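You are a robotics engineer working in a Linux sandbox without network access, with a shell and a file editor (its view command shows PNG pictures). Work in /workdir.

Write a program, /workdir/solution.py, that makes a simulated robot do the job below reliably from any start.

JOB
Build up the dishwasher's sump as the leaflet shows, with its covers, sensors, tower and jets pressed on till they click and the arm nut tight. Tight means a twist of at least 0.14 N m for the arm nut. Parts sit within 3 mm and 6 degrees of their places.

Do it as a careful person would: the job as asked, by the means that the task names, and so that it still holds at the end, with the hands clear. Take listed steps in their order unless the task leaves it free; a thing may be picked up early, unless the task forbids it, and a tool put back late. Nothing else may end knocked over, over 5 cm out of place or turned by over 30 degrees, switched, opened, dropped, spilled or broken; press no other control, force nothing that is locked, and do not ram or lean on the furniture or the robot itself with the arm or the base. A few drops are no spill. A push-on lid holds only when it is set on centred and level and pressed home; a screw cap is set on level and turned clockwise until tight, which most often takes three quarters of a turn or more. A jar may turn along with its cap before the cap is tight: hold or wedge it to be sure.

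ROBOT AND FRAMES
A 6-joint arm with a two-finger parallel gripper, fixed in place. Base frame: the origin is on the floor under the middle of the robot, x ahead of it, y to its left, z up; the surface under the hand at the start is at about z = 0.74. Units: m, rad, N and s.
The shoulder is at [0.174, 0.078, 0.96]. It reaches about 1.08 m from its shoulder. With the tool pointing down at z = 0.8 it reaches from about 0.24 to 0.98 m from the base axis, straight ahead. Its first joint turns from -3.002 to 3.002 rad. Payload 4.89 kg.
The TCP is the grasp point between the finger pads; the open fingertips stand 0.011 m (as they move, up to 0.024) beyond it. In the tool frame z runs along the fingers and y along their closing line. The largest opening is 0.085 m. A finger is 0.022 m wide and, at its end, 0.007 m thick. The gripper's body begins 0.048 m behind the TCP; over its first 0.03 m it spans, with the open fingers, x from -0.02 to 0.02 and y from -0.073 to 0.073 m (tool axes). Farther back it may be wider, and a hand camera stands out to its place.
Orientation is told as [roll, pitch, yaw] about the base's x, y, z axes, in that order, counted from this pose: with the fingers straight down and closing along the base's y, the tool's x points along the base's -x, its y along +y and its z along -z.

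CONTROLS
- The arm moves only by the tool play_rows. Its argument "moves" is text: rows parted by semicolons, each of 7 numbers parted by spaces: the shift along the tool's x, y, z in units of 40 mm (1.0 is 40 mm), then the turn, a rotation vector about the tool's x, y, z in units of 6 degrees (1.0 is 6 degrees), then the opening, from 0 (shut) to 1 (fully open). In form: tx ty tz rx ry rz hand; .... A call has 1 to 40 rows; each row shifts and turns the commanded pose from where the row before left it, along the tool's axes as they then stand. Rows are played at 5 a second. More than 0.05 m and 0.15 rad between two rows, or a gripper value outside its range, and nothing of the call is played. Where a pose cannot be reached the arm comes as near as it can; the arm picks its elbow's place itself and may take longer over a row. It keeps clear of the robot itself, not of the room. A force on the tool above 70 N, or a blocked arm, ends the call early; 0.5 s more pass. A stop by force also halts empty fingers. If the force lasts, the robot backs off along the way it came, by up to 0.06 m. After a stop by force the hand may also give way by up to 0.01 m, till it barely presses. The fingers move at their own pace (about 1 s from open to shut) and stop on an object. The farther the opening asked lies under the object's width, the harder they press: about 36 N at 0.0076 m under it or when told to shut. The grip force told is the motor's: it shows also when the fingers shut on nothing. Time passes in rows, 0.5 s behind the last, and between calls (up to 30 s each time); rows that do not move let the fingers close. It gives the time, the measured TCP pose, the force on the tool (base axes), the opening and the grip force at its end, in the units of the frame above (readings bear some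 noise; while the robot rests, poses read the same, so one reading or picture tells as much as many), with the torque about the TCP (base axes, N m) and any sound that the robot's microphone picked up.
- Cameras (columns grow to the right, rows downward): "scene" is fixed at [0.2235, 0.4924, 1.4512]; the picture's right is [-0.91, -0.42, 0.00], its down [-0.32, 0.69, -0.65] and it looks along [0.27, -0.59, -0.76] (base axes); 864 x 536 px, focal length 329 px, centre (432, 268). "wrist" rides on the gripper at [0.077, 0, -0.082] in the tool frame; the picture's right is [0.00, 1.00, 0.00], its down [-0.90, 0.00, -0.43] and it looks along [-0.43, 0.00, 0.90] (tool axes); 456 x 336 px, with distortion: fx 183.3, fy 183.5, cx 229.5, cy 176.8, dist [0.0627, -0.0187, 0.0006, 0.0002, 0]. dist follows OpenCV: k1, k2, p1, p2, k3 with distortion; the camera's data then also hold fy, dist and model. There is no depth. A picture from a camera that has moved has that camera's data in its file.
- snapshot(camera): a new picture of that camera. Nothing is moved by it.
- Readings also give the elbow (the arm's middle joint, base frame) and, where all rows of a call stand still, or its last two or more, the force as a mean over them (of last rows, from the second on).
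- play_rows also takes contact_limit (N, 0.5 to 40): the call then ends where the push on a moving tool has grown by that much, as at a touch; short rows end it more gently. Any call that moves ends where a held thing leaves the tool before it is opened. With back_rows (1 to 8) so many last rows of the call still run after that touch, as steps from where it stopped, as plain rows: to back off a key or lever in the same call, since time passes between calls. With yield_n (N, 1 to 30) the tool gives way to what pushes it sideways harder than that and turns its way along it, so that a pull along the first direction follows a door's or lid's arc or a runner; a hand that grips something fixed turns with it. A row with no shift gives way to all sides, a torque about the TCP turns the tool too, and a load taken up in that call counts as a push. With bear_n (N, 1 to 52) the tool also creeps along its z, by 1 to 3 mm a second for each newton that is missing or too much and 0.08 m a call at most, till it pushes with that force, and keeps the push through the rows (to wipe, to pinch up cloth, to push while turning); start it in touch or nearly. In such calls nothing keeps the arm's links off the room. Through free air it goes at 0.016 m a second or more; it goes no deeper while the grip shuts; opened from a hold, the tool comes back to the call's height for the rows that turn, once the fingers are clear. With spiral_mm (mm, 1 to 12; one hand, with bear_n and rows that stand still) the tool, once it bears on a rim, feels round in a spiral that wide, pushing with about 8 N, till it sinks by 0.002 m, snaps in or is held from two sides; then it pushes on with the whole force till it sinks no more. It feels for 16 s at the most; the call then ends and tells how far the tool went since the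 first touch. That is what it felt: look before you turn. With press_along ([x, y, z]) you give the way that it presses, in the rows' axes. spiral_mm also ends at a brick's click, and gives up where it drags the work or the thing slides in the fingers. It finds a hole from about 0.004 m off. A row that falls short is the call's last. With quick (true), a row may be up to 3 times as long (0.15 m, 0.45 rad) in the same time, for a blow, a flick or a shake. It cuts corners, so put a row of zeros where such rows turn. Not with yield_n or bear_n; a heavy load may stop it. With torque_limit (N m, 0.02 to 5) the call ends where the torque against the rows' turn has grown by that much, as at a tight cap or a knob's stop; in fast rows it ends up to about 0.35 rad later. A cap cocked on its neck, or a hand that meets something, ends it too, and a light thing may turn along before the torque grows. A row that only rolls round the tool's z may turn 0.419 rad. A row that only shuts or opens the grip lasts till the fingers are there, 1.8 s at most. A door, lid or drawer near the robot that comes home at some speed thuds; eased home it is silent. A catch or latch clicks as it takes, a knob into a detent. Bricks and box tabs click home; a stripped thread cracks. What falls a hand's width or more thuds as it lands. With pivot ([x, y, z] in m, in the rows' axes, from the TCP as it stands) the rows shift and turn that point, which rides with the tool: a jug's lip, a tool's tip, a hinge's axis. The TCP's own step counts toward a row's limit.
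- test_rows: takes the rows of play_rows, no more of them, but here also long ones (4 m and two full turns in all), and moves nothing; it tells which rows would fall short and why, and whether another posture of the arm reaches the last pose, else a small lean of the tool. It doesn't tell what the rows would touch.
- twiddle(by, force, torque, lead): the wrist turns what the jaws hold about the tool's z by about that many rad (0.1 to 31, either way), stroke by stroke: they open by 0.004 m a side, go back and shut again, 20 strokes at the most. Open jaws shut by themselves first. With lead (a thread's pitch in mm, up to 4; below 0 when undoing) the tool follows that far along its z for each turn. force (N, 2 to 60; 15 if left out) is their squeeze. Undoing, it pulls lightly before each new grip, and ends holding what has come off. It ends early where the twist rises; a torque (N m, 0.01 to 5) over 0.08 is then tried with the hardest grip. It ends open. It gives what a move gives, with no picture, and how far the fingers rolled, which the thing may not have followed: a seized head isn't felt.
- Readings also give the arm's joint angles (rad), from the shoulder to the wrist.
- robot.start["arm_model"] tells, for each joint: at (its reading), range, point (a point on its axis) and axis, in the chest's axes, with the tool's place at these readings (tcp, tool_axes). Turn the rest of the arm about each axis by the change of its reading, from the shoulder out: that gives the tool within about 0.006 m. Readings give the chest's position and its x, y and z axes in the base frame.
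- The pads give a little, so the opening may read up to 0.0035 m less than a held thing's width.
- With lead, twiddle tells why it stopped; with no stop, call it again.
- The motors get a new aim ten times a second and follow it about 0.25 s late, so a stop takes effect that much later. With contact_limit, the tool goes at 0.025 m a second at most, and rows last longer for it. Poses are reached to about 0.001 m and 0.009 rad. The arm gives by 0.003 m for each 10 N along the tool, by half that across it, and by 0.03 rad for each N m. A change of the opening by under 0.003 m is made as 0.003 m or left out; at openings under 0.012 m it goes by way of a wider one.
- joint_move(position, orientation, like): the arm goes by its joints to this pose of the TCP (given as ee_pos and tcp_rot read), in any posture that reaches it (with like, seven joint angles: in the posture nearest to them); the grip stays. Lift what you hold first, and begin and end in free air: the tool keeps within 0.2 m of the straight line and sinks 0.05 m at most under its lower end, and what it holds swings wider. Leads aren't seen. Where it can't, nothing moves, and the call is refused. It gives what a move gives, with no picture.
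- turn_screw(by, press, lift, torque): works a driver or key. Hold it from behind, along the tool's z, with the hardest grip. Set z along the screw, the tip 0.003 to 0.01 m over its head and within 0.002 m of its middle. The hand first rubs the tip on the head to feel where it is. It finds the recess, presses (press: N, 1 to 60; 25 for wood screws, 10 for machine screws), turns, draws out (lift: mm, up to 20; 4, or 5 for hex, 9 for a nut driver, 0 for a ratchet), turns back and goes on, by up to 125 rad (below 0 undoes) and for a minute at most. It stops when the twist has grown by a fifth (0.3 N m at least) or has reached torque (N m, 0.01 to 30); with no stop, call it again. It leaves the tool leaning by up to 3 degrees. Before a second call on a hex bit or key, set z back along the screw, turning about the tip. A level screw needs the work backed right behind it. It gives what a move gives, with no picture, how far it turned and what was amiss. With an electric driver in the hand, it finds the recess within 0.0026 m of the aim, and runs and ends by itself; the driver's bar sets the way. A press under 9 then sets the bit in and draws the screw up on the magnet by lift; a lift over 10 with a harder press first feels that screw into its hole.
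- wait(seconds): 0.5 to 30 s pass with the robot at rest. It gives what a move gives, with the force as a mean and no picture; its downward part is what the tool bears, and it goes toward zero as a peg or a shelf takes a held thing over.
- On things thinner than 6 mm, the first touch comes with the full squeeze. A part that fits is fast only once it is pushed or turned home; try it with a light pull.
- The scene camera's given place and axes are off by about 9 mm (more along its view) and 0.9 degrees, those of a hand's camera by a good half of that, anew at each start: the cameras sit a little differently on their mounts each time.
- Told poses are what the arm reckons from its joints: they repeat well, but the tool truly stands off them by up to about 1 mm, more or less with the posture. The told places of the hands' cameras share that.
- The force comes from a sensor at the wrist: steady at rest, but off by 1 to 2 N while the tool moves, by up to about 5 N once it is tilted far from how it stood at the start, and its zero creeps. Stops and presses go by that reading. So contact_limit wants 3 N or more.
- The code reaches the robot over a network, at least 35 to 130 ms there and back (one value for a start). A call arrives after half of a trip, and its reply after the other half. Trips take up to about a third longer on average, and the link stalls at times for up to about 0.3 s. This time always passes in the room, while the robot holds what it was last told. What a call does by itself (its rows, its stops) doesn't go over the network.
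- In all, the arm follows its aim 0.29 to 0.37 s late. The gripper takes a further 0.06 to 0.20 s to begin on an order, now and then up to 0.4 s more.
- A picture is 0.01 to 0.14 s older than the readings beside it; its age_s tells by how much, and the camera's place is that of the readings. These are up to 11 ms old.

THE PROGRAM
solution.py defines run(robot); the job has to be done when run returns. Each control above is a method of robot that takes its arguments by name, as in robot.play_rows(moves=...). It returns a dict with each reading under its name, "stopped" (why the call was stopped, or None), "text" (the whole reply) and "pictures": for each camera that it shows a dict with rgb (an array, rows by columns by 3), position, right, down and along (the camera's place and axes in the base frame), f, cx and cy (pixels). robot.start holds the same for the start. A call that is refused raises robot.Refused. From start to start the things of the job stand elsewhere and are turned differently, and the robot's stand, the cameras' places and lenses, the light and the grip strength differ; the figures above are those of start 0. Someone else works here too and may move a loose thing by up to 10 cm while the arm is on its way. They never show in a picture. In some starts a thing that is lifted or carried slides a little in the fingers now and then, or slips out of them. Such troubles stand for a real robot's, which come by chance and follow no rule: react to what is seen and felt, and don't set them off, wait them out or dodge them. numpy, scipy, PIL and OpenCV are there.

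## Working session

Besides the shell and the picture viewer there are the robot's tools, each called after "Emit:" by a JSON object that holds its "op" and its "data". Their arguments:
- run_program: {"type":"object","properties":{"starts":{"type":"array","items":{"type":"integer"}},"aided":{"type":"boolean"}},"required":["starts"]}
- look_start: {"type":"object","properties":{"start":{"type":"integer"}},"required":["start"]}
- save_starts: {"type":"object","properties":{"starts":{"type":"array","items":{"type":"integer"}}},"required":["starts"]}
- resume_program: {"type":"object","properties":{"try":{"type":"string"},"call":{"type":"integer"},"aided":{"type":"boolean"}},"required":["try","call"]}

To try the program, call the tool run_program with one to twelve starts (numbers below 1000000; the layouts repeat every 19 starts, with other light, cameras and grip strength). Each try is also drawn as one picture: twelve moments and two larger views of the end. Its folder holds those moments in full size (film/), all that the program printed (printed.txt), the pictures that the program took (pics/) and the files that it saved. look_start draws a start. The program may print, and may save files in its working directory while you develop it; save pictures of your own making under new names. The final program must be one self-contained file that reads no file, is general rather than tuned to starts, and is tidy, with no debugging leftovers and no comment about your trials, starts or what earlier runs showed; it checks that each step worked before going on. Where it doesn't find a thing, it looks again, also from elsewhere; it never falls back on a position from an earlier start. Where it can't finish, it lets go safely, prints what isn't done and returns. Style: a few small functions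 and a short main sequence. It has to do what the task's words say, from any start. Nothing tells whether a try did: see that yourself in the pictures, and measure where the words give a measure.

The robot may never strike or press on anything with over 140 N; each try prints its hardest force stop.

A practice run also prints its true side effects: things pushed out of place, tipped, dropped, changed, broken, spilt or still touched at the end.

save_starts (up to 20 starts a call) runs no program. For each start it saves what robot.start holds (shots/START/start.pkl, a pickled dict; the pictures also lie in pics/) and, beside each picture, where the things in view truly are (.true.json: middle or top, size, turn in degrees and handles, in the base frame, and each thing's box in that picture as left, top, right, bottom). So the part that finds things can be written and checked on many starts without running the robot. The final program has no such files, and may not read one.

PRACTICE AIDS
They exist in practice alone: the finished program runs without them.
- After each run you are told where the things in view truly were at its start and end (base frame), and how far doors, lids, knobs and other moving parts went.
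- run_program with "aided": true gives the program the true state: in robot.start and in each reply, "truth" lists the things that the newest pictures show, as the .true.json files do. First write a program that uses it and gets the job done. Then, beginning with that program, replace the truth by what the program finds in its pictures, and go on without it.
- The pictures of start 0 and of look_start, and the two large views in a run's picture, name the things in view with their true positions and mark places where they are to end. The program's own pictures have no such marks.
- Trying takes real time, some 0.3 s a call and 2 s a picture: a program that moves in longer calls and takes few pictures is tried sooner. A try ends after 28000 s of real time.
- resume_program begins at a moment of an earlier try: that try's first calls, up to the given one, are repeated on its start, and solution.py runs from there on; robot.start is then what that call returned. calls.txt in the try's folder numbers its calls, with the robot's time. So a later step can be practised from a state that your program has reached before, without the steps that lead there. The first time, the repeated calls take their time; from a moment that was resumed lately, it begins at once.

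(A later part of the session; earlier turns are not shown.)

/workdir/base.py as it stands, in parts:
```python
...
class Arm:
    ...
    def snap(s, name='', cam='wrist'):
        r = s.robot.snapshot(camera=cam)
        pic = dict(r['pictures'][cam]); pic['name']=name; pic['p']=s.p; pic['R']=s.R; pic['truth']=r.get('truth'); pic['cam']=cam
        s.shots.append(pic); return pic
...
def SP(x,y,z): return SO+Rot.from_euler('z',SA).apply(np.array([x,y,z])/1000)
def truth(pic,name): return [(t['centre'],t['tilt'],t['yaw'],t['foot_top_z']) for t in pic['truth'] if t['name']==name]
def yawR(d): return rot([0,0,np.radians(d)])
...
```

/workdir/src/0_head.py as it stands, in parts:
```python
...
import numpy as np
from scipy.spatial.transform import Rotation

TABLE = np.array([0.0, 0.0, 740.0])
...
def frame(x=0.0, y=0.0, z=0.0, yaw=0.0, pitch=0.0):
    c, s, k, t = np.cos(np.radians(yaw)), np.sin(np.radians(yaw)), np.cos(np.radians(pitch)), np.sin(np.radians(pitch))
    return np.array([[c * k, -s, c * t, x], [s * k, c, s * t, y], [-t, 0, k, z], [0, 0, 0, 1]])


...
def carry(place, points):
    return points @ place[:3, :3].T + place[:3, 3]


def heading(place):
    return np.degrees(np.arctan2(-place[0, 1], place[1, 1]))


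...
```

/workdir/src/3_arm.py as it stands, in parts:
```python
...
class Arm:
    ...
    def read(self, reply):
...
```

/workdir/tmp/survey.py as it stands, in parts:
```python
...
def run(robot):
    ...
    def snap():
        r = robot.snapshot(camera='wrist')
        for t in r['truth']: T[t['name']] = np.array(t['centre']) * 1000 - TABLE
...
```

View /workdir/tmp/a.jpg

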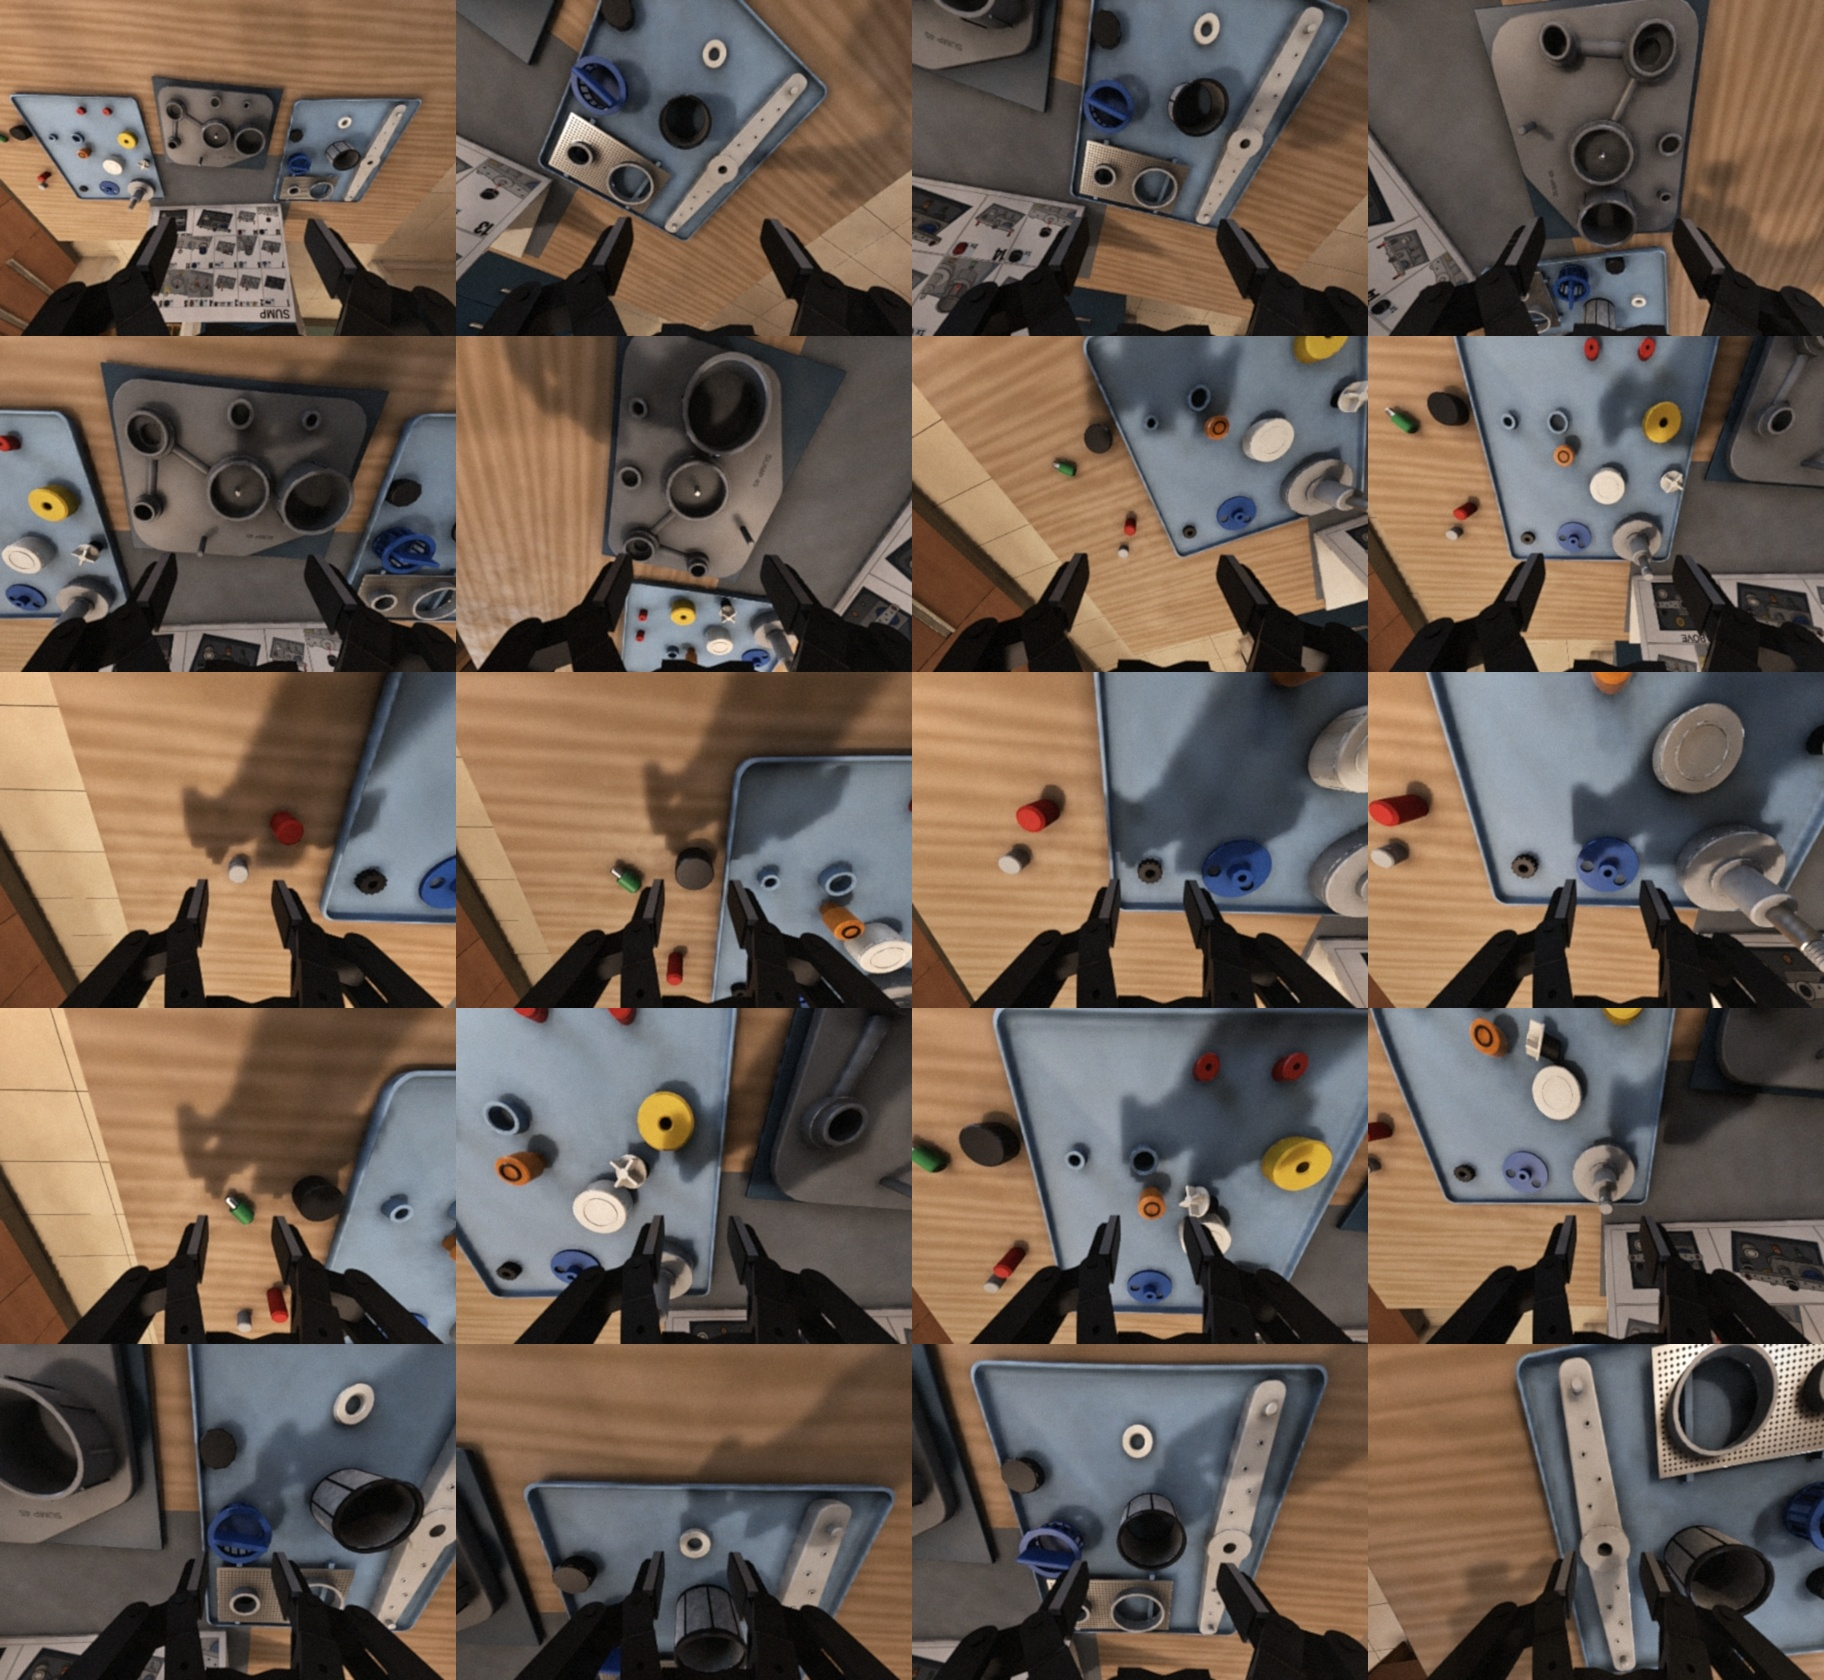

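```bash
cd /workdir; cat > src/1_shapes.py <<'E'

# ---------------------------------------------------------------- shapes

def outline(radius, x=0.0, y=0.0, long=0.0, wide=0.0, taper=0.0):
    """Points and outward normals round a rectangle with rounded corners."""
    count = 4 * int(np.clip(radius / 2.2, 5, 11)) if radius > 2 else 0
    turn = (np.arange(count) + 0.5) * 2 * np.pi / max(count, 1)
    normals = [np.c_[np.cos(turn), np.sin(turn)]]
    points = [np.sign(normals[0]) * (long, wide) + radius * normals[0]]
    for axis, (half, other) in enumerate(((long, wide), (wide, long))):
        count = int(min(half / 1.5, 8 + half / 10))
        for sign in (-1, 1):
            run = ((np.arange(count) + 0.5) / max(count, 1) * 2 - 1) * half
            points.append(np.roll(np.c_[run, np.full(count, sign * (other + radius))], axis, 1))
            normals.append(np.roll(np.tile((0, sign), (count, 1)), axis, 1))
    points = np.vstack(points)
    points[:, 1] -= np.sign(points[:, 1]) * taper * np.minimum(abs(points[:, 0]), long)
    return points + (x, y), np.vstack(normals)


def level(points, z):
    return np.c_[points, np.full(len(points), float(z))]


class Shape:
    """Upright prisms (bottom, top, *outline) with lines (height, *outline) drawn on their faces."""

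    def __init__(self, prisms, lines=()):
        self.prisms = np.array([(*prism, 0, 0, 0, 0, 0)[:8] for prism in prisms], float)
        self.height = self.prisms[:, 1].max()
        self.walls = [(outline(*prism[2:])[0], *prism[:2]) for prism in self.prisms]
        self.corners = np.vstack([level(points, z) for points, *ends in self.walls for z in ends])
        self.radius = np.hypot(*self.corners[:, :2].T).max()
        points, tangents, probes = [], [], []
        loops = [(prism[i], prism[2:], 0.4, 0.3 - 0.6 * i) for prism in self.prisms for i in (0, 1)]
        for z, size, out, up in loops + [(line[0], line[1:], 0, 0.3 if line[0] else -0.3) for line in lines]:
            rim, normals = outline(*size)
            free = self.distance(level(rim + out * normals, z + up)).min(-1) > 0
            points.append(level(rim, z)[free])
            tangents.append(level(normals[:, ::-1] * (-1, 1), 0)[free])
            probes.append(level(rim + out * normals, z - up if out and z in (0, self.height) else z + up)[free])
        self.points, self.tangents, self.probes = np.vstack(points), np.vstack(tangents), np.vstack(probes)

    def plan_distance(self, points):
        """Distance, seen from above, of points (..., 1 or prisms, 2) from each prism."""
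        _, _, radius, x, y, long, wide, taper = self.prisms.T
        run = abs(points[..., 0] - x)
        a, b = run - long, abs(points[..., 1] - y) - wide + taper * np.minimum(run, long)
        return np.hypot(np.maximum(a, 0), np.maximum(b, 0)) + np.minimum(np.maximum(a, b), 0) - radius

    def distance(self, points):
        flat, z = self.plan_distance(points[..., None, :2]), points[..., 2:]
        upright = np.maximum(z - self.prisms[:, 1], self.prisms[:, 0] - z)
        return np.hypot(np.maximum(flat, 0), np.maximum(upright, 0)) + np.minimum(np.maximum(flat, upright), 0)

    def hides(self, points, eye):
        """Whether the shape stands between each point and the eye."""
        rays = (eye - points)[:, None]
        ends = (self.prisms[:, :2].T[:, None] - points[:, 2:]) / (rays[..., 2] + 1e-9)
        near, far = np.maximum(ends.min(0), 0), np.minimum(ends.max(0), 1)
        closest = ((self.prisms[:, 3:5] - points[:, None, :2]) * rays[..., :2]).sum(-1) / (rays[..., :2] ** 2).sum(-1)
        along = np.stack([near, far, np.clip(closest, near, far)])[..., None]
        return ((self.plan_distance(points[:, None, :2] + along * rays[..., :2]).min(0) < 0) & (near < far)).any(1)

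    def edges(self, eye):
        """Points and directions of the edges that the eye sees."""
        points, tangents, probes = [self.points], [self.tangents], [self.probes]
        for rim, bottom, top in self.walls:
            heights = np.linspace(bottom, top, int(min((top - bottom) / 3, 8)) + 2)[1:-1]
            middle, ahead = rim.mean(0), rim.mean(0) - eye[:2]
            if len(heights) and np.hypot(*ahead) > 1.3 * np.hypot(*(rim - middle).T).max():
                bearing = (rim - eye[:2]) @ (-ahead[1], ahead[0]) / ((rim - eye[:2]) @ ahead)
                for side in rim[[bearing.argmin(), bearing.argmax()]]:
                    out = (side - middle) * 0.5 / np.hypot(*(side - middle))
                    points.append(np.c_[np.tile(side, (len(heights), 1)), heights])
                    tangents.append(np.tile((0, 0, 1), (len(heights), 1)))
                    probes.append(points[-1] + (*out, 0))
        seen = ~self.hides(np.vstack(probes), eye)
        return np.vstack(points)[seen], np.vstack(tangents)[seen]


def finger_reach(gap):
    """How far the fingertips stand beyond the TCP."""
    return np.interp(gap, (0, 20, 40, 60, 85), (24, 24.1, 22.4, 18.7, 11))


def finger_blocks(gap):
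    """Convex pieces of both fingers in the tool frame, each as two rectangles (x, inner y, outer y, z)."""
    half, tip = gap / 2, finger_reach(gap)
    pad, base = (11, half, half + 7, tip), (11, half, half + 14, tip - 37)
    joint, palm = (19, half + 6, half + 27, tip - 50), (20, 10, 48 + 0.3 * gap, -58)
    return [np.array([(x * sign, y * side, z) for x, *span, z in piece for sign in (-1, 1) for y in span])
            for side in (-1, 1) for piece in ((pad, base), (base, joint), (joint, palm))]

E
cat > src/2_vision.py <<'E'

# ---------------------------------------------------------------- pictures

def sample(image, pixels):
    flat = np.asarray(pixels, np.float32).reshape(-1, pixels.shape[-2], 2)
    values = cv2.remap(image, flat, None, cv2.INTER_LINEAR)
    return values.reshape(pixels.shape[:-1] + image.shape[2:])


class View:
    """A wrist picture, enlarged twice, with its edges and the place that it was taken from."""

    def __init__(self, picture, tool, gap, mount):
        self.lens = np.array([picture["f"], picture["fy"]]) * 2, np.array([picture["cx"], picture["cy"]]) * 2 + 0.5
        self.dist, self.tool = picture["dist"], tool
        self.axes = np.array([picture["right"], picture["down"], picture["along"]]).T
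        self.mount(mount)
        self.rgb = cv2.GaussianBlur(cv2.resize(picture["rgb"].astype(np.float32), None, fx=2, fy=2,
                                               interpolation=cv2.INTER_CUBIC), (0, 0), 1.0)
        mixed = cv2.transform(self.rgb, np.array([[0.4, 0.4, 0.3], [0.8, -0.8, 0], [0.5, 0.5, -1.0]], np.float32))
        gx, gy = cv2.Sobel(mixed, -1, 1, 0, scale=0.25), cv2.Sobel(mixed, -1, 0, 1, scale=0.25)
        total = np.ones((1, 3), np.float32)
        xx, xy, yy = (cv2.transform(product, total) for product in (gx * gx, gx * gy, gy * gy))
        self.slope = cv2.merge([xx, xy, yy])
        power = cv2.magnitude(xx - yy, 2 * xy) + 1e-3
        faint = (1.2 + 0.02 * cv2.blur(np.ascontiguousarray(mixed[..., 0]), (9, 9))) ** 2
        weight = power / ((power + faint) * cv2.dilate(power, np.ones((5, 5))))
        self.lines = cv2.merge([(xx - yy) * weight, 2 * xy * weight])
        self.soft_lines = cv2.GaussianBlur(self.lines, (0, 0), 1.5)
        self.free = np.zeros(self.rgb.shape[:2], np.uint8)
        self.free[5:-30, 5:-5] = 1
        for block in finger_blocks(gap):
            self.cover(carry(tool, block))

    def mount(self, error):
        """Corrects the camera's place on the hand by a shift and a turn in the tool's axes."""
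        self.eye = carry(self.tool, error[:3] + (77, 0, -81.5))
        self.turn = Rotation.from_rotvec(self.tool[:3, :3] @ error[3:], degrees=True).as_matrix() @ self.axes

    def project(self, points):
        local = (points - self.eye) @ self.turn
        flat = local[..., :2] / np.maximum(local[..., 2:], 1)
        k1, k2, p1, p2, _ = self.dist
        square = np.minimum((flat ** 2).sum(-1, keepdims=True), 3)
        bent = flat * (1 + (k1 + k2 * square) * square + 2 * (flat @ (p2, p1))[..., None]) + square * (p2, p1)
        return np.clip(bent * self.lens[0] + self.lens[1], -3e4, 3e4)

    def cover(self, points):
        hull = cv2.convexHull(self.project(points).astype(np.int32))
        cv2.fillConvexPoly(self.free, hull, 0)
        cv2.polylines(self.free, [hull], True, 0, 9)

    def shows(self, points):
        return sample(self.free, self.project(points)) > 0

    def edges(self, shape, place):
        """The shape's edge points in this picture, their pixels and the edges' normals there."""
        points, tangents = shape.edges(carry(np.linalg.inv(place), self.eye))
        points = carry(place, points)
        pixels = self.project(points)
        along = self.project(points + 0.5 * tangents @ place[:3, :3].T) - pixels
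        normals = along[:, ::-1] * (-1, 1) / (np.hypot(*along.T)[:, None] + 1e-9)
        seen = sample(self.free, pixels) > 0
        return points[seen], pixels[seen], normals[seen], len(seen)


def doubled(normals):
    return np.c_[normals[:, 0] ** 2 - normals[:, 1] ** 2, 2 * normals[:, 0] * normals[:, 1]]


def agreement(views, shape, place):
    """How well the shape's edges lie on those of the pictures (0 to 1), and the share of them in sight."""
    total, count, share = 0.0, 0, 0.0
    for view in views:
        points, pixels, normals, of = view.edges(shape, place)
        if len(points):
            total += (sample(view.lines, pixels) * doubled(normals)).sum()
            count, share = count + len(points), max(share, len(points) / of)
    return total / (count + 8), share


def scan(views, shape, place, span, step, axes=np.eye(3)[:2]):
    """The best shift of the shape along the axes, on a grid, and its score."""
    ticks = np.arange(-(span // step), span // step + 1) * step
    shifts = np.stack(np.meshgrid(*[ticks] * len(axes)), -1).reshape(-1, len(axes))
    total, count = np.zeros(len(shifts)), 0
    for view in views:
        points, pixels, normals, _ = view.edges(shape, place)
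        if len(points):
            few = slice(None, None, 1 + len(points) // 200)
            rates = np.array([view.project(points[few] + axis) - pixels[few] for axis in axes])
            moved = pixels[few] + np.tensordot(shifts, rates, 1)
            total += sample(view.soft_lines, moved).reshape(len(shifts), -1) @ doubled(normals[few]).ravel()
            count += len(points[few])
    best = place.copy()
    best[:3, 3] += shifts[total.argmax()] @ axes
    return total.max() / (count + 8), best


def edge_offsets(view, pixels, normals, span):
    """For each pixel, the way along its normal to the nearest clear edge, and how much that edge counts."""
    ticks = np.arange(-span - 0.5, span + 0.6, 0.5)
    across = np.c_[normals[:, 0] ** 2, 2 * normals[:, 0] * normals[:, 1], normals[:, 1] ** 2]
    slope = (sample(view.slope, pixels[:, None] + ticks[:, None] * normals[:, None]) * across[:, None]).sum(-1)
    slope = np.sqrt(np.maximum(slope, 0))
    slope = slope[:, :-2] + 2 * slope[:, 1:-1] + slope[:, 2:]
    before, here, after = slope[:, :-2], slope[:, 1:-1], slope[:, 2:]
    peaks = (here >= before) * (here > after) * np.sqrt(here) * np.exp(-0.5 * (ticks[2:-2] / span) ** 2)
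    at = np.arange(len(pixels)), peaks.argmax(1)
    offsets = ticks[2:-2][at[1]] + 0.25 * (after[at] - before[at]) / np.maximum(2 * here[at] - before[at] - after[at], 1e-6)
    offsets = np.clip(offsets, -span, span)
    clear = (sample(view.lines, pixels + offsets[:, None] * normals) * doubled(normals)).sum(1)
    return offsets, np.maximum(clear, 0) ** 2 * (peaks[at] > 0)


def nudged(place, change):
    """The place after a shift (mm) and a turn about its own origin (degrees), both in the table's axes."""
    moved = place.copy()
    moved[:3, :3] = Rotation.from_rotvec(change[3:], degrees=True).as_matrix() @ place[:3, :3]
    moved[:3, 3] += change[:3]
    return moved


SLIDE, SLIDE_AND_TURN, SLIDE_AND_SINK = np.eye(6)[[0, 1]], np.eye(6)[[0, 1, 5]], np.eye(6)[[0, 1, 2]]


def refine(views, shape, place, ways, mount=None):
    """Fits the shape's edges by moving it in the given ways; with a mount, that is fitted too, in place."""
    for span in (5, 4, 3, 3) if mount is None else (8, 6, 5, 4, 3, 3, 3):
        rates, offsets, weights = [], [], []
        for view in views:
            points, pixels, normals, _ = view.edges(shape, place)
            if len(points) < 4:
                continue
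            moved = [view.project(points + way[:3] + np.cross(np.radians(way[3:]), points - place[:3, 3])) for way in ways]
            if mount is not None:
                for way in np.eye(6):
                    view.mount(mount + way)
                    moved.append(view.project(points))
                view.mount(mount)
            rates.append(((np.array(moved) - pixels) * normals).sum(-1).T)
            offset, weight = edge_offsets(view, pixels, normals, span)
            offsets.append(offset)
            weights.append(weight)
        if not rates:
            break
        rates, offsets, weights = np.vstack(rates), np.concatenate(offsets), np.concatenate(weights)
        change = np.zeros(rates.shape[1])
        for _ in range(4):
            weighted = rates.T * weights / (1 + ((offsets - rates @ change) / (0.3 * span)) ** 2)
            change = np.linalg.solve(weighted @ rates + 0.3 * np.eye(len(change)), weighted @ offsets)
        place = nudged(place, change[:len(ways)] @ ways)
        if mount is not None:
            mount += change[len(ways):]
            for view in views:
                view.mount(mount)
    return place

E
cat > tmp/shapes0.py <<'E'
SH = {
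 'dishwasher sump': Shape([(0,12,0,0,0,135,102.5),(12,20,30,0,0,95,62),(20,55,33.9,-76),(20,39,32.5),(20,32,36.5),(20,40,18.7,88,-48),(20,32,22.5,88,-48),(20,40,12,100,30),(20,32,16,100,30),(20,32,11.8,5,-72),(20,32,7.8,-60,-72),(20,54,3.5,36,70)],
    [(55,29.9,-76),(39,29.1),(40,16,88,-48),(40,9.6,100,30),(32,8.6,5,-72),(32,4.8,-60,-72)]),
 'flood float': Shape([(0,20,20)],[(20,4.7),(0,4.7)]),
 'drain rotor': Shape([(0,14,8.5),(14,17,13.5),(17,28,4),(17,28,0,0,0,13.5,1.2),(17,28,0,0,0,1.2,13.5)]),
 'check valve': Shape([(0,27,9)]),
 'float stop': Shape([(0,14,8.5)]),
 'drain cover': Shape([(0,21,22.5)]),
 'valve cap': Shape([(0,20,16)]),
 'heat probe': Shape([(0,10,4.5),(10,28,7)]),
 'soil sensor': Shape([(0,11,8.3),(11,27,11.5)]),
 'diverter gear': Shape([(0,9,9)],[(9,3.8),(0,3.8)]),
 'diverter disc': Shape([(0,3,27.5),(3,14,8)],[(3,5.5,18,0),(3,5.5,-10.6,14.6),(14,3.5)]),
 'spray tower': Shape([(0,17,36.5),(17,20,17),(20,56,12.75),(56,88,5.75)]),
 'fine filter': Shape([(0,46,27),(46,49,29)],[(49,26)]),
 'flat screen': Shape([(0,2,0,0,0,75,43),(2,13,33.5,-34),(2,13,17,41.5)],[(13,30,-34),(13,13.5,41.5)]),
 'coarse filter': Shape([(0,26,23),(26,29,29),(29,44,0,0,0,25,3)],[(29,22)]),
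 'arm bearing': Shape([(0,6,13)],[(6,6.5),(0,6.5)]),
 'short spray arm': Shape([(0,16,22),(0,14,8,0,0,132,11,0.06),(14,22,4,124),(14,22,4,-124)],[(16,6.5)]),
 'arm nut': Shape([(0,15,14.7)]),
 'end jet': Shape([(0,13,7.5)],[(13,2.1)]),
 'blue valve tray': Shape([(0,10,8,0,0,122,132)]),
 'blue filter tray': Shape([(0,10,8,0,0,122,142)]),
}
E
cat > dv.py <<'E'
import pickle,glob,time,sys
for f in ('0_head','1_shapes','2_vision','3_arm'): exec(open(f'/workdir/src/{f}.py').read())
np.set_printoptions(suppress=True,precision=2,linewidth=170)
def grid(ims,n):
    ims=list(ims)
    while len(ims)%n: ims.append(np.zeros_like(ims[0]))
    return np.vstack([np.hstack(ims[i:i+n]) for i in range(0,len(ims),n)])
def snaps(run):
    rec=pickle.load(open(f'/workdir/runs/{run}/rec.pkl','rb')); out=[]
    class R: start=rec[0][2]
    a=Arm(R)
    for i,(n,k,r) in enumerate(rec):
        if 'ee_pos' in r: a.read(r)
        if n=='snapshot': out.append((r['pictures'][k['camera']],a.tool,a.gap,r.get('truth'),i))
    return out
def mkview(s,mount=np.zeros(6)):
    v=View(s[0],s[1],s[2],mount); v.truth=s[3]; v.call=s[4]; return v
def tplace(t):
    c=np.array(t['centre'])*1000-TABLE
    return frame(c[0],c[1],t['foot_top_z'][0]*1000-740,t['yaw'])
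def crop(v,shape,place,size=400,label='',dots=True,pad=1.25,gain=1.15):
    c=v.project(carry(place,shape.corners)); m=(c.max(0)+c.min(0))/2; h=(c.max(0)-c.min(0)).max()/2*pad+6; k=size/2/h
    A=np.array([[k,0,size/2-k*m[0]],[0,k,size/2-k*m[1]]])
    im=cv2.warpAffine(v.rgb[:,:,::-1].copy(),A,(size,size),flags=cv2.INTER_CUBIC); im=(np.clip(im/255*gain,0,1)**0.75*255).astype(np.uint8)
    if dots:
        for p in v.edges(shape,place)[1]: cv2.circle(im,tuple(np.round(A@[*p,1]).astype(int)),1,(0,255,0) ,-1)
    cv2.putText(im,label,(3,14),0,0.5,(0,255,255)); return im
E
cat > tmp/a.py <<'E'
exec(open('dv.py').read()); exec(open('tmp/shapes0.py').read())
S=snaps('011_start8'); mount=np.zeros(6); t0=time.time()
V=[mkview(s) for s in S]; print((time.time()-t0)/len(V))
t=[t for t in V[4].truth if t['name']=='dishwasher sump'][0]; sh=SH['dishwasher sump']
P=tplace(t); t0=time.time(); P=refine(V[3:6],sh,P,SLIDE_AND_TURN,mount); print(time.time()-t0,P[:3,3],heading(P),t,mount,agreement(V[3:6],sh,P))
ims=[crop(v,sh,P,900,pad=0.8) for v in V[3:5]]
for v in (V[12],V[17]):
    im=(np.clip(v.rgb[:,:,::-1]/255*1.3,0,1)**0.6*255).astype(np.uint8).copy(); im[v.free==0,2]=120; ims.append(cv2.resize(im,(900,660)))
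cv2.imwrite('tmp/a.jpg',np.vstack([np.hstack(ims[:2]),np.hstack(ims[2:])]))
E
python tmp/a.py
```

```text
0.036544992810203916
0.14194154739379883 [682.56 178.99   0.  ] -97.93149663434622 {'name': 'dishwasher sump', 'centre': [0.682, 0.179, 0.767], 'size': [0.27, 0.205, 0.055], 'yaw': -94.0, 'tilt': 0, 'foot_top_z': [0.74, 0.795]} [ 1.63  3.37  0.94  0.51 -0.36  4.22] (np.float64(0.16286189768200313), 0.9781818181818182)
```

View /workdir/tmp/a.jpg

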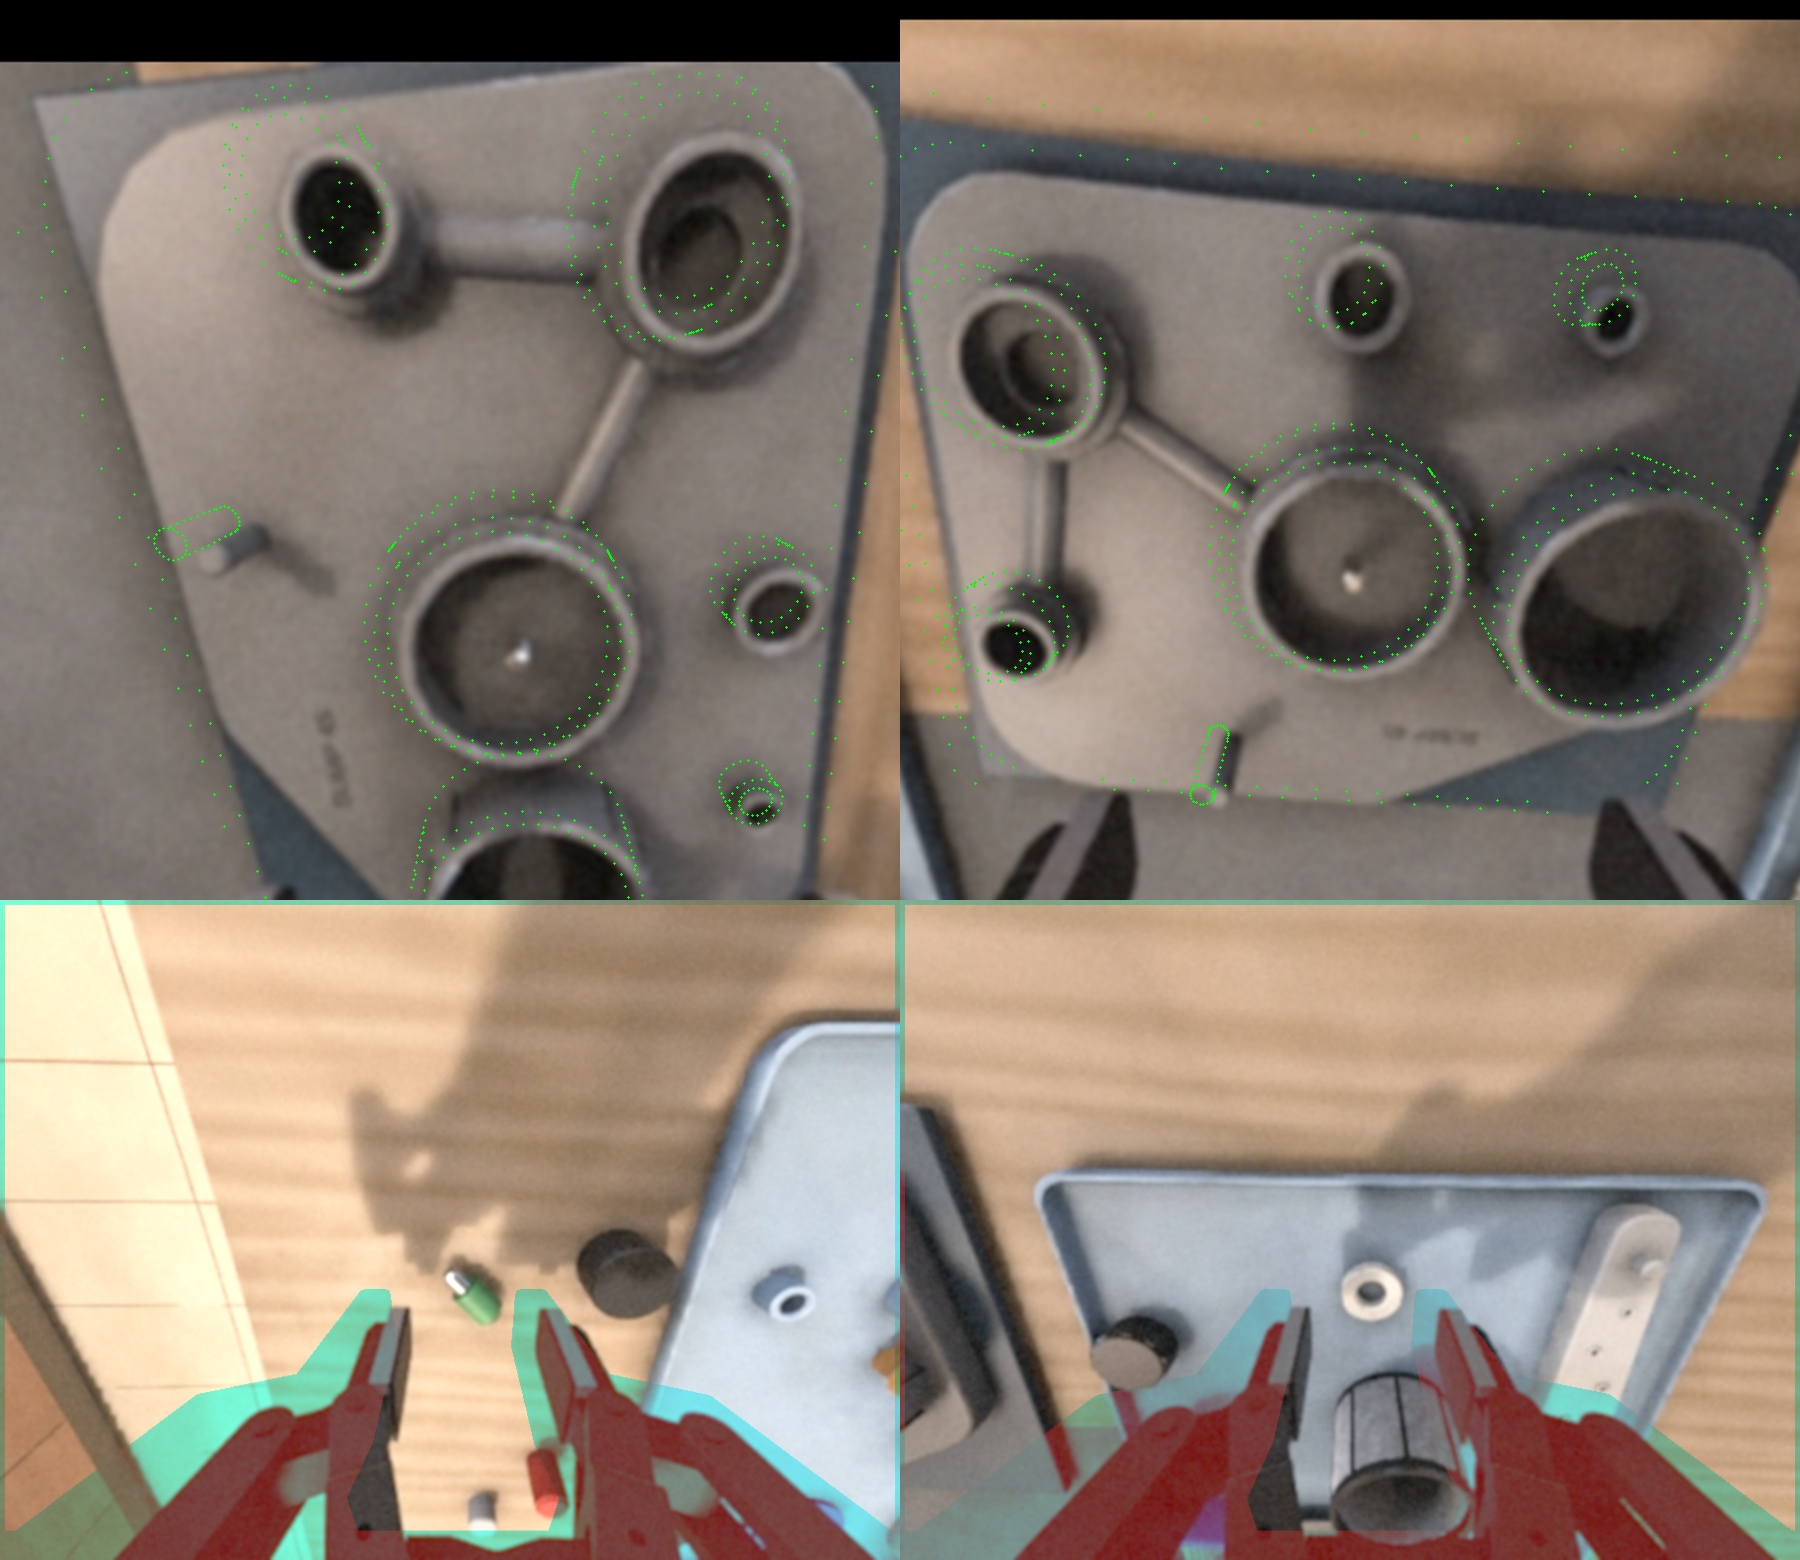

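```bash
cd /workdir; sed -i 's/^from scipy.spatial.transform import Rotation/from scipy.optimize import least_squares\nfrom scipy.spatial.transform import Rotation/' src/0_head.py
cat >> src/2_vision.py <<'E'

def turned(place, yaw):
    return nudged(place, np.array([0, 0, 0, 0, 0, yaw], float))


def calibrate(views, shape, guess):
    """The camera's error on its mount and the shape's place, from pictures taken with the hand turned apart."""
    points, targets = shape.corners[::10], []
    for view in views:
        tries = [scan([view], shape, nudged(guess, np.array([0, 0, z, 0, 0, yaw])), 27, 1.5)
                 for yaw in (-3, -1, 1, 3) for z in (-8, -4, 0, 4, 8)]
        seen = max(tries, key=lambda found: found[0])[1]
        targets.append(view.project(carry(refine([view], shape, refine([view], shape, seen, np.eye(6)), np.eye(6)), points)))

    def misfit(unknown):
        for view in views:
            view.mount(unknown[3:])
        moved = carry(nudged(guess, unknown[:3] @ SLIDE_AND_TURN), points)
        return np.ravel([view.project(moved) - target for view, target in zip(views, targets)])

    unknown = least_squares(misfit, np.zeros(9), loss="soft_l1").x
    misfit(unknown)
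    mount = unknown[3:]
    return refine(views, shape, nudged(guess, unknown[:3] @ SLIDE_AND_TURN), SLIDE_AND_TURN, mount), mount

E
sed -i 's/for span in (5, 4, 3, 3) if mount is None else (8, 6, 5, 4, 3, 3, 3):/for span in (5, 4, 3, 3):/' src/2_vision.py
cat > tmp/a.py <<'E'
exec(open('dv.py').read()); exec(open('tmp/shapes0.py').read())
out={}
for s in (2,3,4,5,8,10,11,12,13,14,16,18):
    S=snaps(f'011_start{s}'); V=[mkview(x) for x in S[3:6]]
    t=[t for t in V[1].truth if t['name']=='dishwasher sump'][0]; sh=SH['dishwasher sump']
    G=nudged(tplace(t),np.array([6,-7,0,0,0,1.5])); t0=time.time(); P,mount=calibrate(V,sh,G); print(s,round(time.time()-t0,2),P[:2,3]-tplace(t)[:2,3],round(heading(P)-t['yaw'],2),mount,np.array([agreement([v],sh,P)[0] for v in V]))
    out[s]=(P,mount)
    if s==8:
        ims=[crop(v,sh,P,900,pad=0.8) for v in V[:2]]
        for v in (mkview(S[12],mount),mkview(S[4],mount)):
            im=(np.clip(v.rgb[:,:,::-1]/255*1.3,0,1)**0.6*255).astype(np.uint8).copy(); im[v.free==0,2]=120; ims.append(cv2.resize(im,(900,660)))
cv2.imwrite('tmp/a.jpg',np.vstack([np.hstack(ims[:2]),np.hstack(ims[2:])])); pickle.dump(out,open('tmp/cal.pkl','wb'))
E
python tmp/a.py
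```

```text
2 0.79 [ 0.5  -0.98] -0.77 [ 3.92  2.38 -5.64  0.07 -0.06 -0.31] [0.49 0.52 0.49]
3 0.78 [0.12 0.05] -1.65 [ 4.16  2.73 -6.56  0.62 -0.31  1.58] [0.49 0.52 0.49]
4 0.77 [0.45 0.09] 4.74 [-6.05 -1.09  4.06 -0.33  0.44 -4.69] [0.48 0.47 0.49]
5 0.76 [0.84 0.09] 8.08 [-0.57 -7.65 -5.07  0.24 -0.08 -7.99] [0.46 0.43 0.45]
8 0.74 [0.23 0.31] -2.04 [ 5.71 -4.6  -5.15  0.59  0.27  1.15] [0.46 0.49 0.44]
10 0.77 [-0.68  0.02] -0.51 [ 3.77  4.69 -0.1   0.06 -0.18  0.77] [0.48 0.49 0.49]
11 0.81 [-0.63  0.1 ] 1.13 [-1.9   0.82 -2.45  0.53 -0.08  0.07] [0.45 0.46 0.48]
12 0.83 [ 0.44 -0.17] -4.89 [-10.01   7.3    6.49  -0.14  -0.33   4.73] [0.48 0.44 0.48]
13 0.83 [ 0.92 -0.7 ] -1.4 [ 5.86 -1.12 -6.69  0.21  0.13  1.61] [0.46 0.47 0.46]
14 0.85 [ 0.59 -1.09] -1.35 [-7.05 -1.11  6.98 -0.15 -0.    0.88] [0.51 0.5  0.49]
16 0.84 [-0.02 -0.65] -0.48 [-5.72 -1.38  4.8   0.55  0.26  0.74] [0.49 0.48 0.47]
18 0.82 [-0.01 -0.42] -1.78 [ 1.17  3.03 -5.09  0.4   0.27  2.09] [0.47 0.5  0.49]
```

View /workdir/tmp/a.jpg

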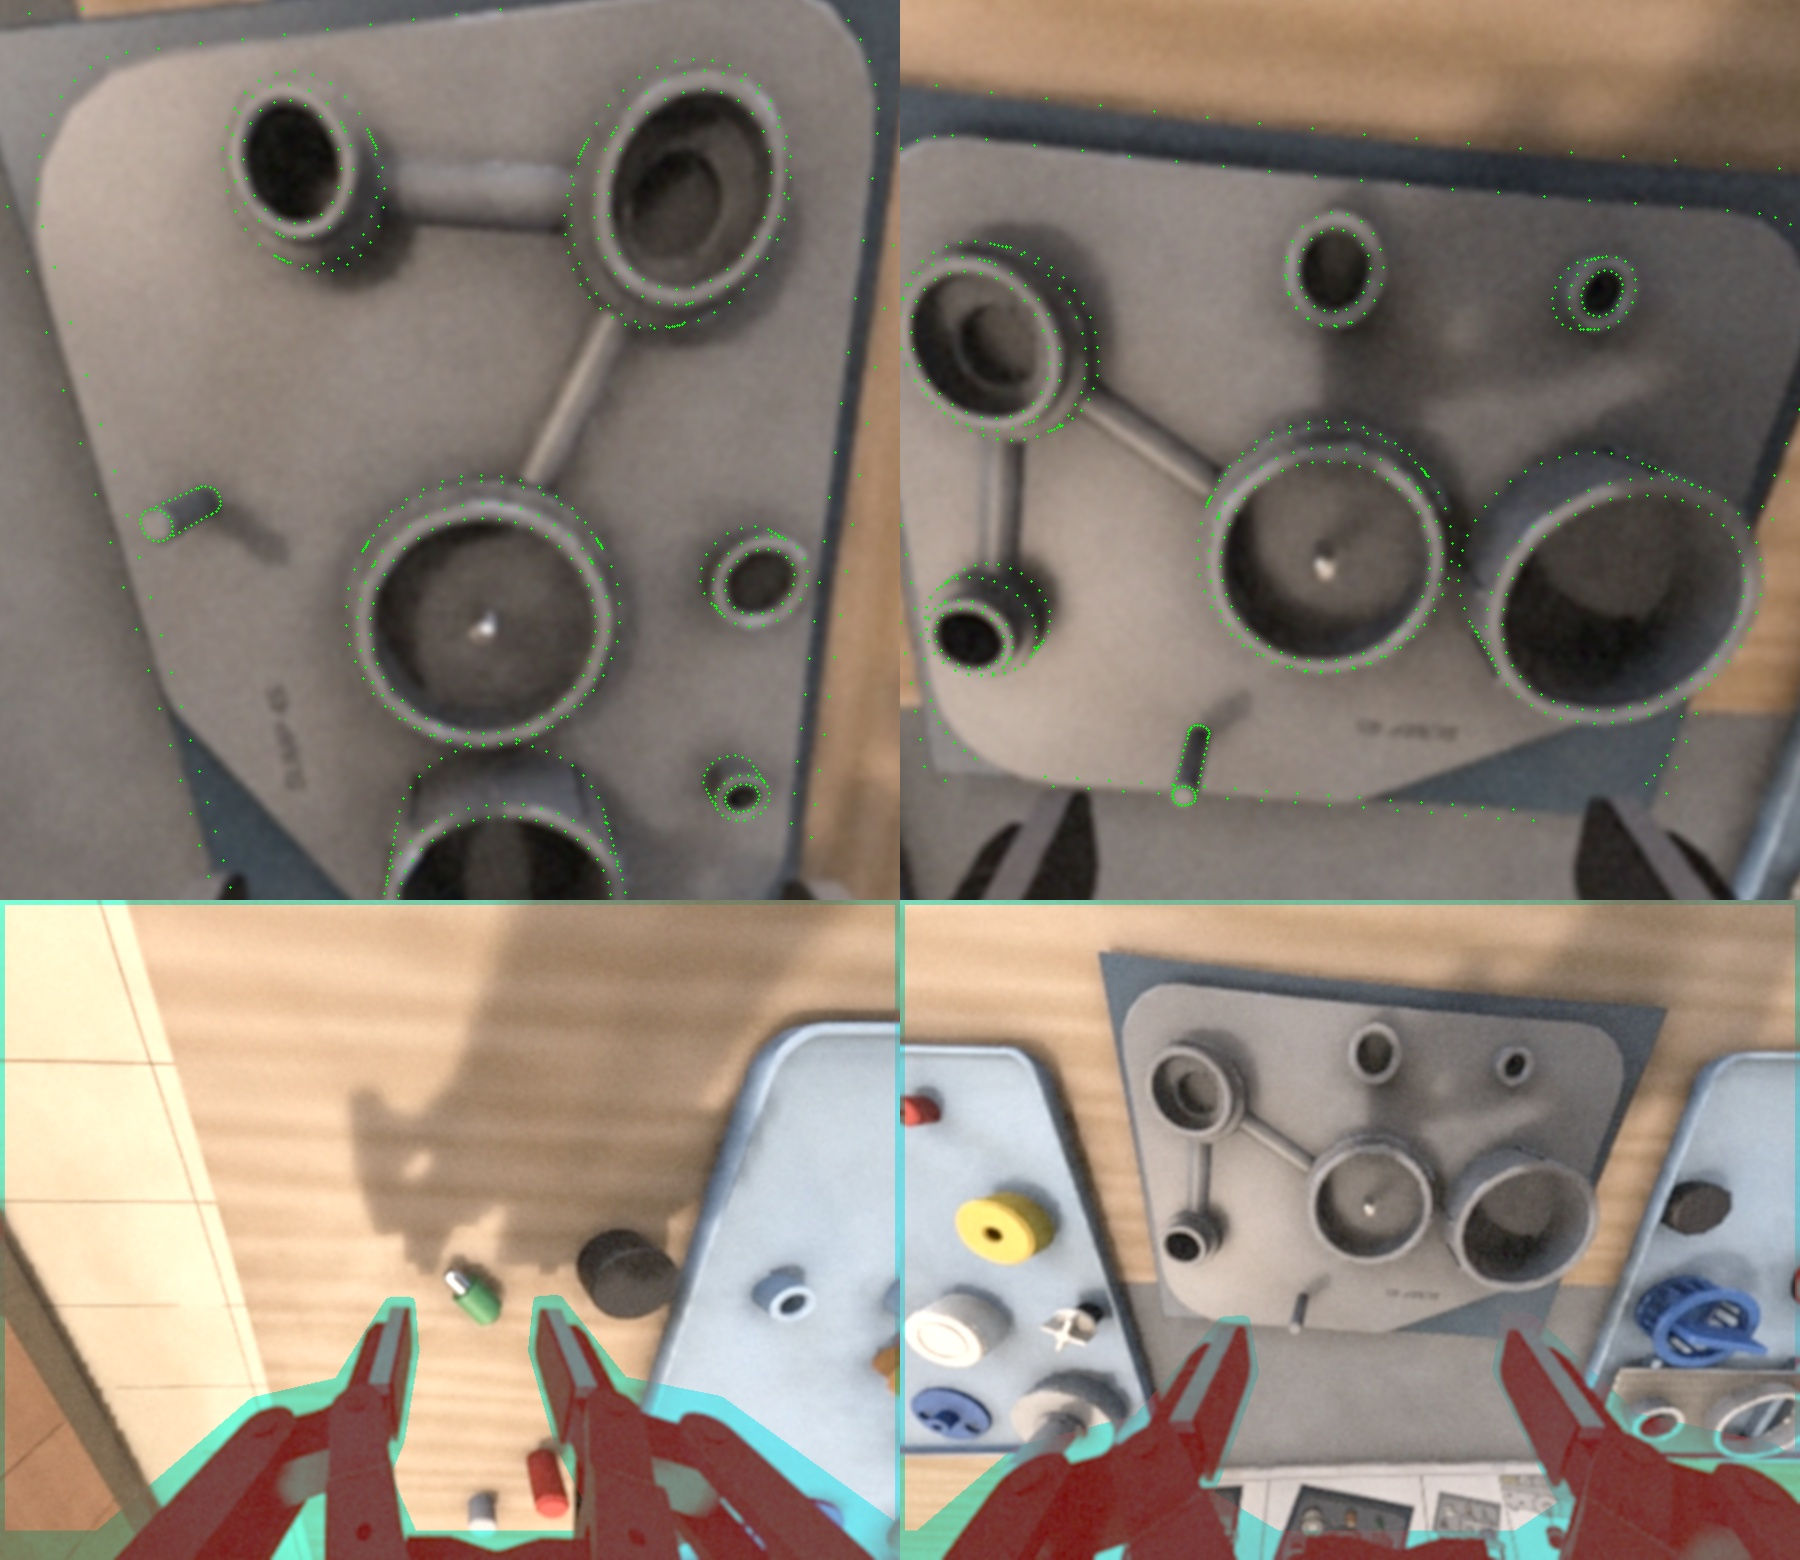

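```bash
cd /workdir; python - <<'E'
s=open('src/2_vision.py').read()
s=s.replace("        return np.ravel([view.project(moved) - target for view, target in zip(views, targets)])","        return np.append([view.project(moved) - target for view, target in zip(views, targets)], unknown[6:] * 3)")
open('src/2_vision.py','w').write(s)
E
cat > tmp/a.py <<'E'
exec(open('dv.py').read()); exec(open('tmp/shapes0.py').read())
out={}
sh=Shape([(20,55,33.9,-76),(20,39,32.5),(20,32,36.5),(20,40,18.7,88,-48),(20,32,22.5,88,-48),(20,40,12,100,30),(20,32,16,100,30),(20,32,11.8,5,-72),(20,32,7.8,-60,-72),(20,54,3.5,36,70)],
    [(55,29.9,-76),(39,29.1),(40,16,88,-48),(40,9.6,100,30),(32,8.6,5,-72),(32,4.8,-60,-72)])
ims=[]
for s in (2,3,4,5,8,10,11,12,13,14,16,18):
    S=snaps(f'011_start{s}'); V=[mkview(x) for x in S[3:6]]
    t=[t for t in V[1].truth if t['name']=='dishwasher sump'][0]
    P,mount=calibrate(V,sh,tplace(t))
    V+= [mkview(S[i],mount) for i in (0,2,7)+tuple(range(len(S)-7,len(S)))]
    V=[v for v in V if agreement([v],sh,P)[1]>0.15]
    for k in range(3): P=refine(V,sh,P,SLIDE_AND_TURN,mount)
    print(s,P[:2,3]-tplace(t)[:2,3],round(heading(P)-t['yaw'],2),mount,np.array([agreement([v],sh,P)[0] for v in V]))
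    out[s]=(P,mount)
    if s in (2,10):
      for z,v in ((20,V[1]),(3,V[1])):
        u,w=np.meshgrid(np.arange(-150,150,1/3),np.arange(120,-120,-1/3)); im=sample(v.rgb,v.project(carry(P,np.dstack([u,w,0*u+z]))))
        im=(np.clip(im[:,:,::-1]/255*1.4,0,1)**0.7*255).astype(np.uint8).copy()
        for x in range(-150,150,10):
            for y in range(-120,121,10): cv2.circle(im,((x+150)*3,(120-y)*3),1+(x%50==0 and y%50==0),(0,0,255),-1)
        ims.append(im)
cv2.imwrite('tmp/a.jpg',grid(ims,2)); pickle.dump(out,open('tmp/cal.pkl','wb'))
E
python tmp/a.py
```

```text
2 [ 0.51 -0.94] -0.44 [ 4.27  1.42 -5.21 -0.11 -0.16 -0.66] [0.53 0.56 0.54 0.36 0.44 0.45 0.55 0.48]
3 [0.11 0.07] -1.26 [ 4.34  1.   -6.36  0.24 -0.37  1.16] [0.53 0.56 0.54 0.37 0.08 0.12]
4 [0.42 0.08] 4.51 [-6.03 -1.82  4.24 -0.62  0.41 -4.47] [0.53 0.52 0.55 0.07 0.01]
5 [ 0.79 -0.04] 6.42 [ 0.38 -6.04 -4.72  0.26 -0.3  -6.33] [ 0.52  0.49  0.5   0.21 -0.01 -0.03]
8 [0.17 0.39] -1.3 [ 7.06 -6.87 -4.45  0.15 -0.16  0.38] [0.5  0.51 0.5  0.36 0.1  0.21]
10 [-0.73  0.03] 0.05 [ 4.09  3.96  0.22  0.02 -0.28  0.19] [0.53 0.53 0.55 0.39 0.44 0.37 0.42]
11 [-0.69  0.08] 0.36 [-1.35  0.93 -2.37  0.34 -0.26  0.84] [0.48 0.49 0.52 0.35 0.46 0.31 0.42]
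12 [ 0.41 -0.03] -2.5 [-9.92  4.55  6.6  -0.41 -0.27  2.33] [0.53 0.51 0.53 0.27 0.01 0.  ]
13 [ 0.86 -0.67] -0.82 [ 5.85 -2.32 -6.48  0.05  0.12  1.01] [0.51 0.51 0.51 0.42 0.2  0.14 0.3  0.15]
14 [ 0.58 -1.02] -0.27 [-6.99 -2.45  7.2  -0.29 -0.04 -0.21] [0.55 0.55 0.55 0.43 0.42]
16 [-0.07 -0.63] -0.2 [-5.09 -2.32  5.1   0.33  0.05  0.45] [0.54 0.53 0.51 0.39 0.46 0.34 0.43 0.47]
18 [-0.03 -0.39] -1.04 [ 1.22  1.17 -4.97  0.07  0.26  1.32] [0.52 0.54 0.54 0.28 0.07 0.08 0.21]
```

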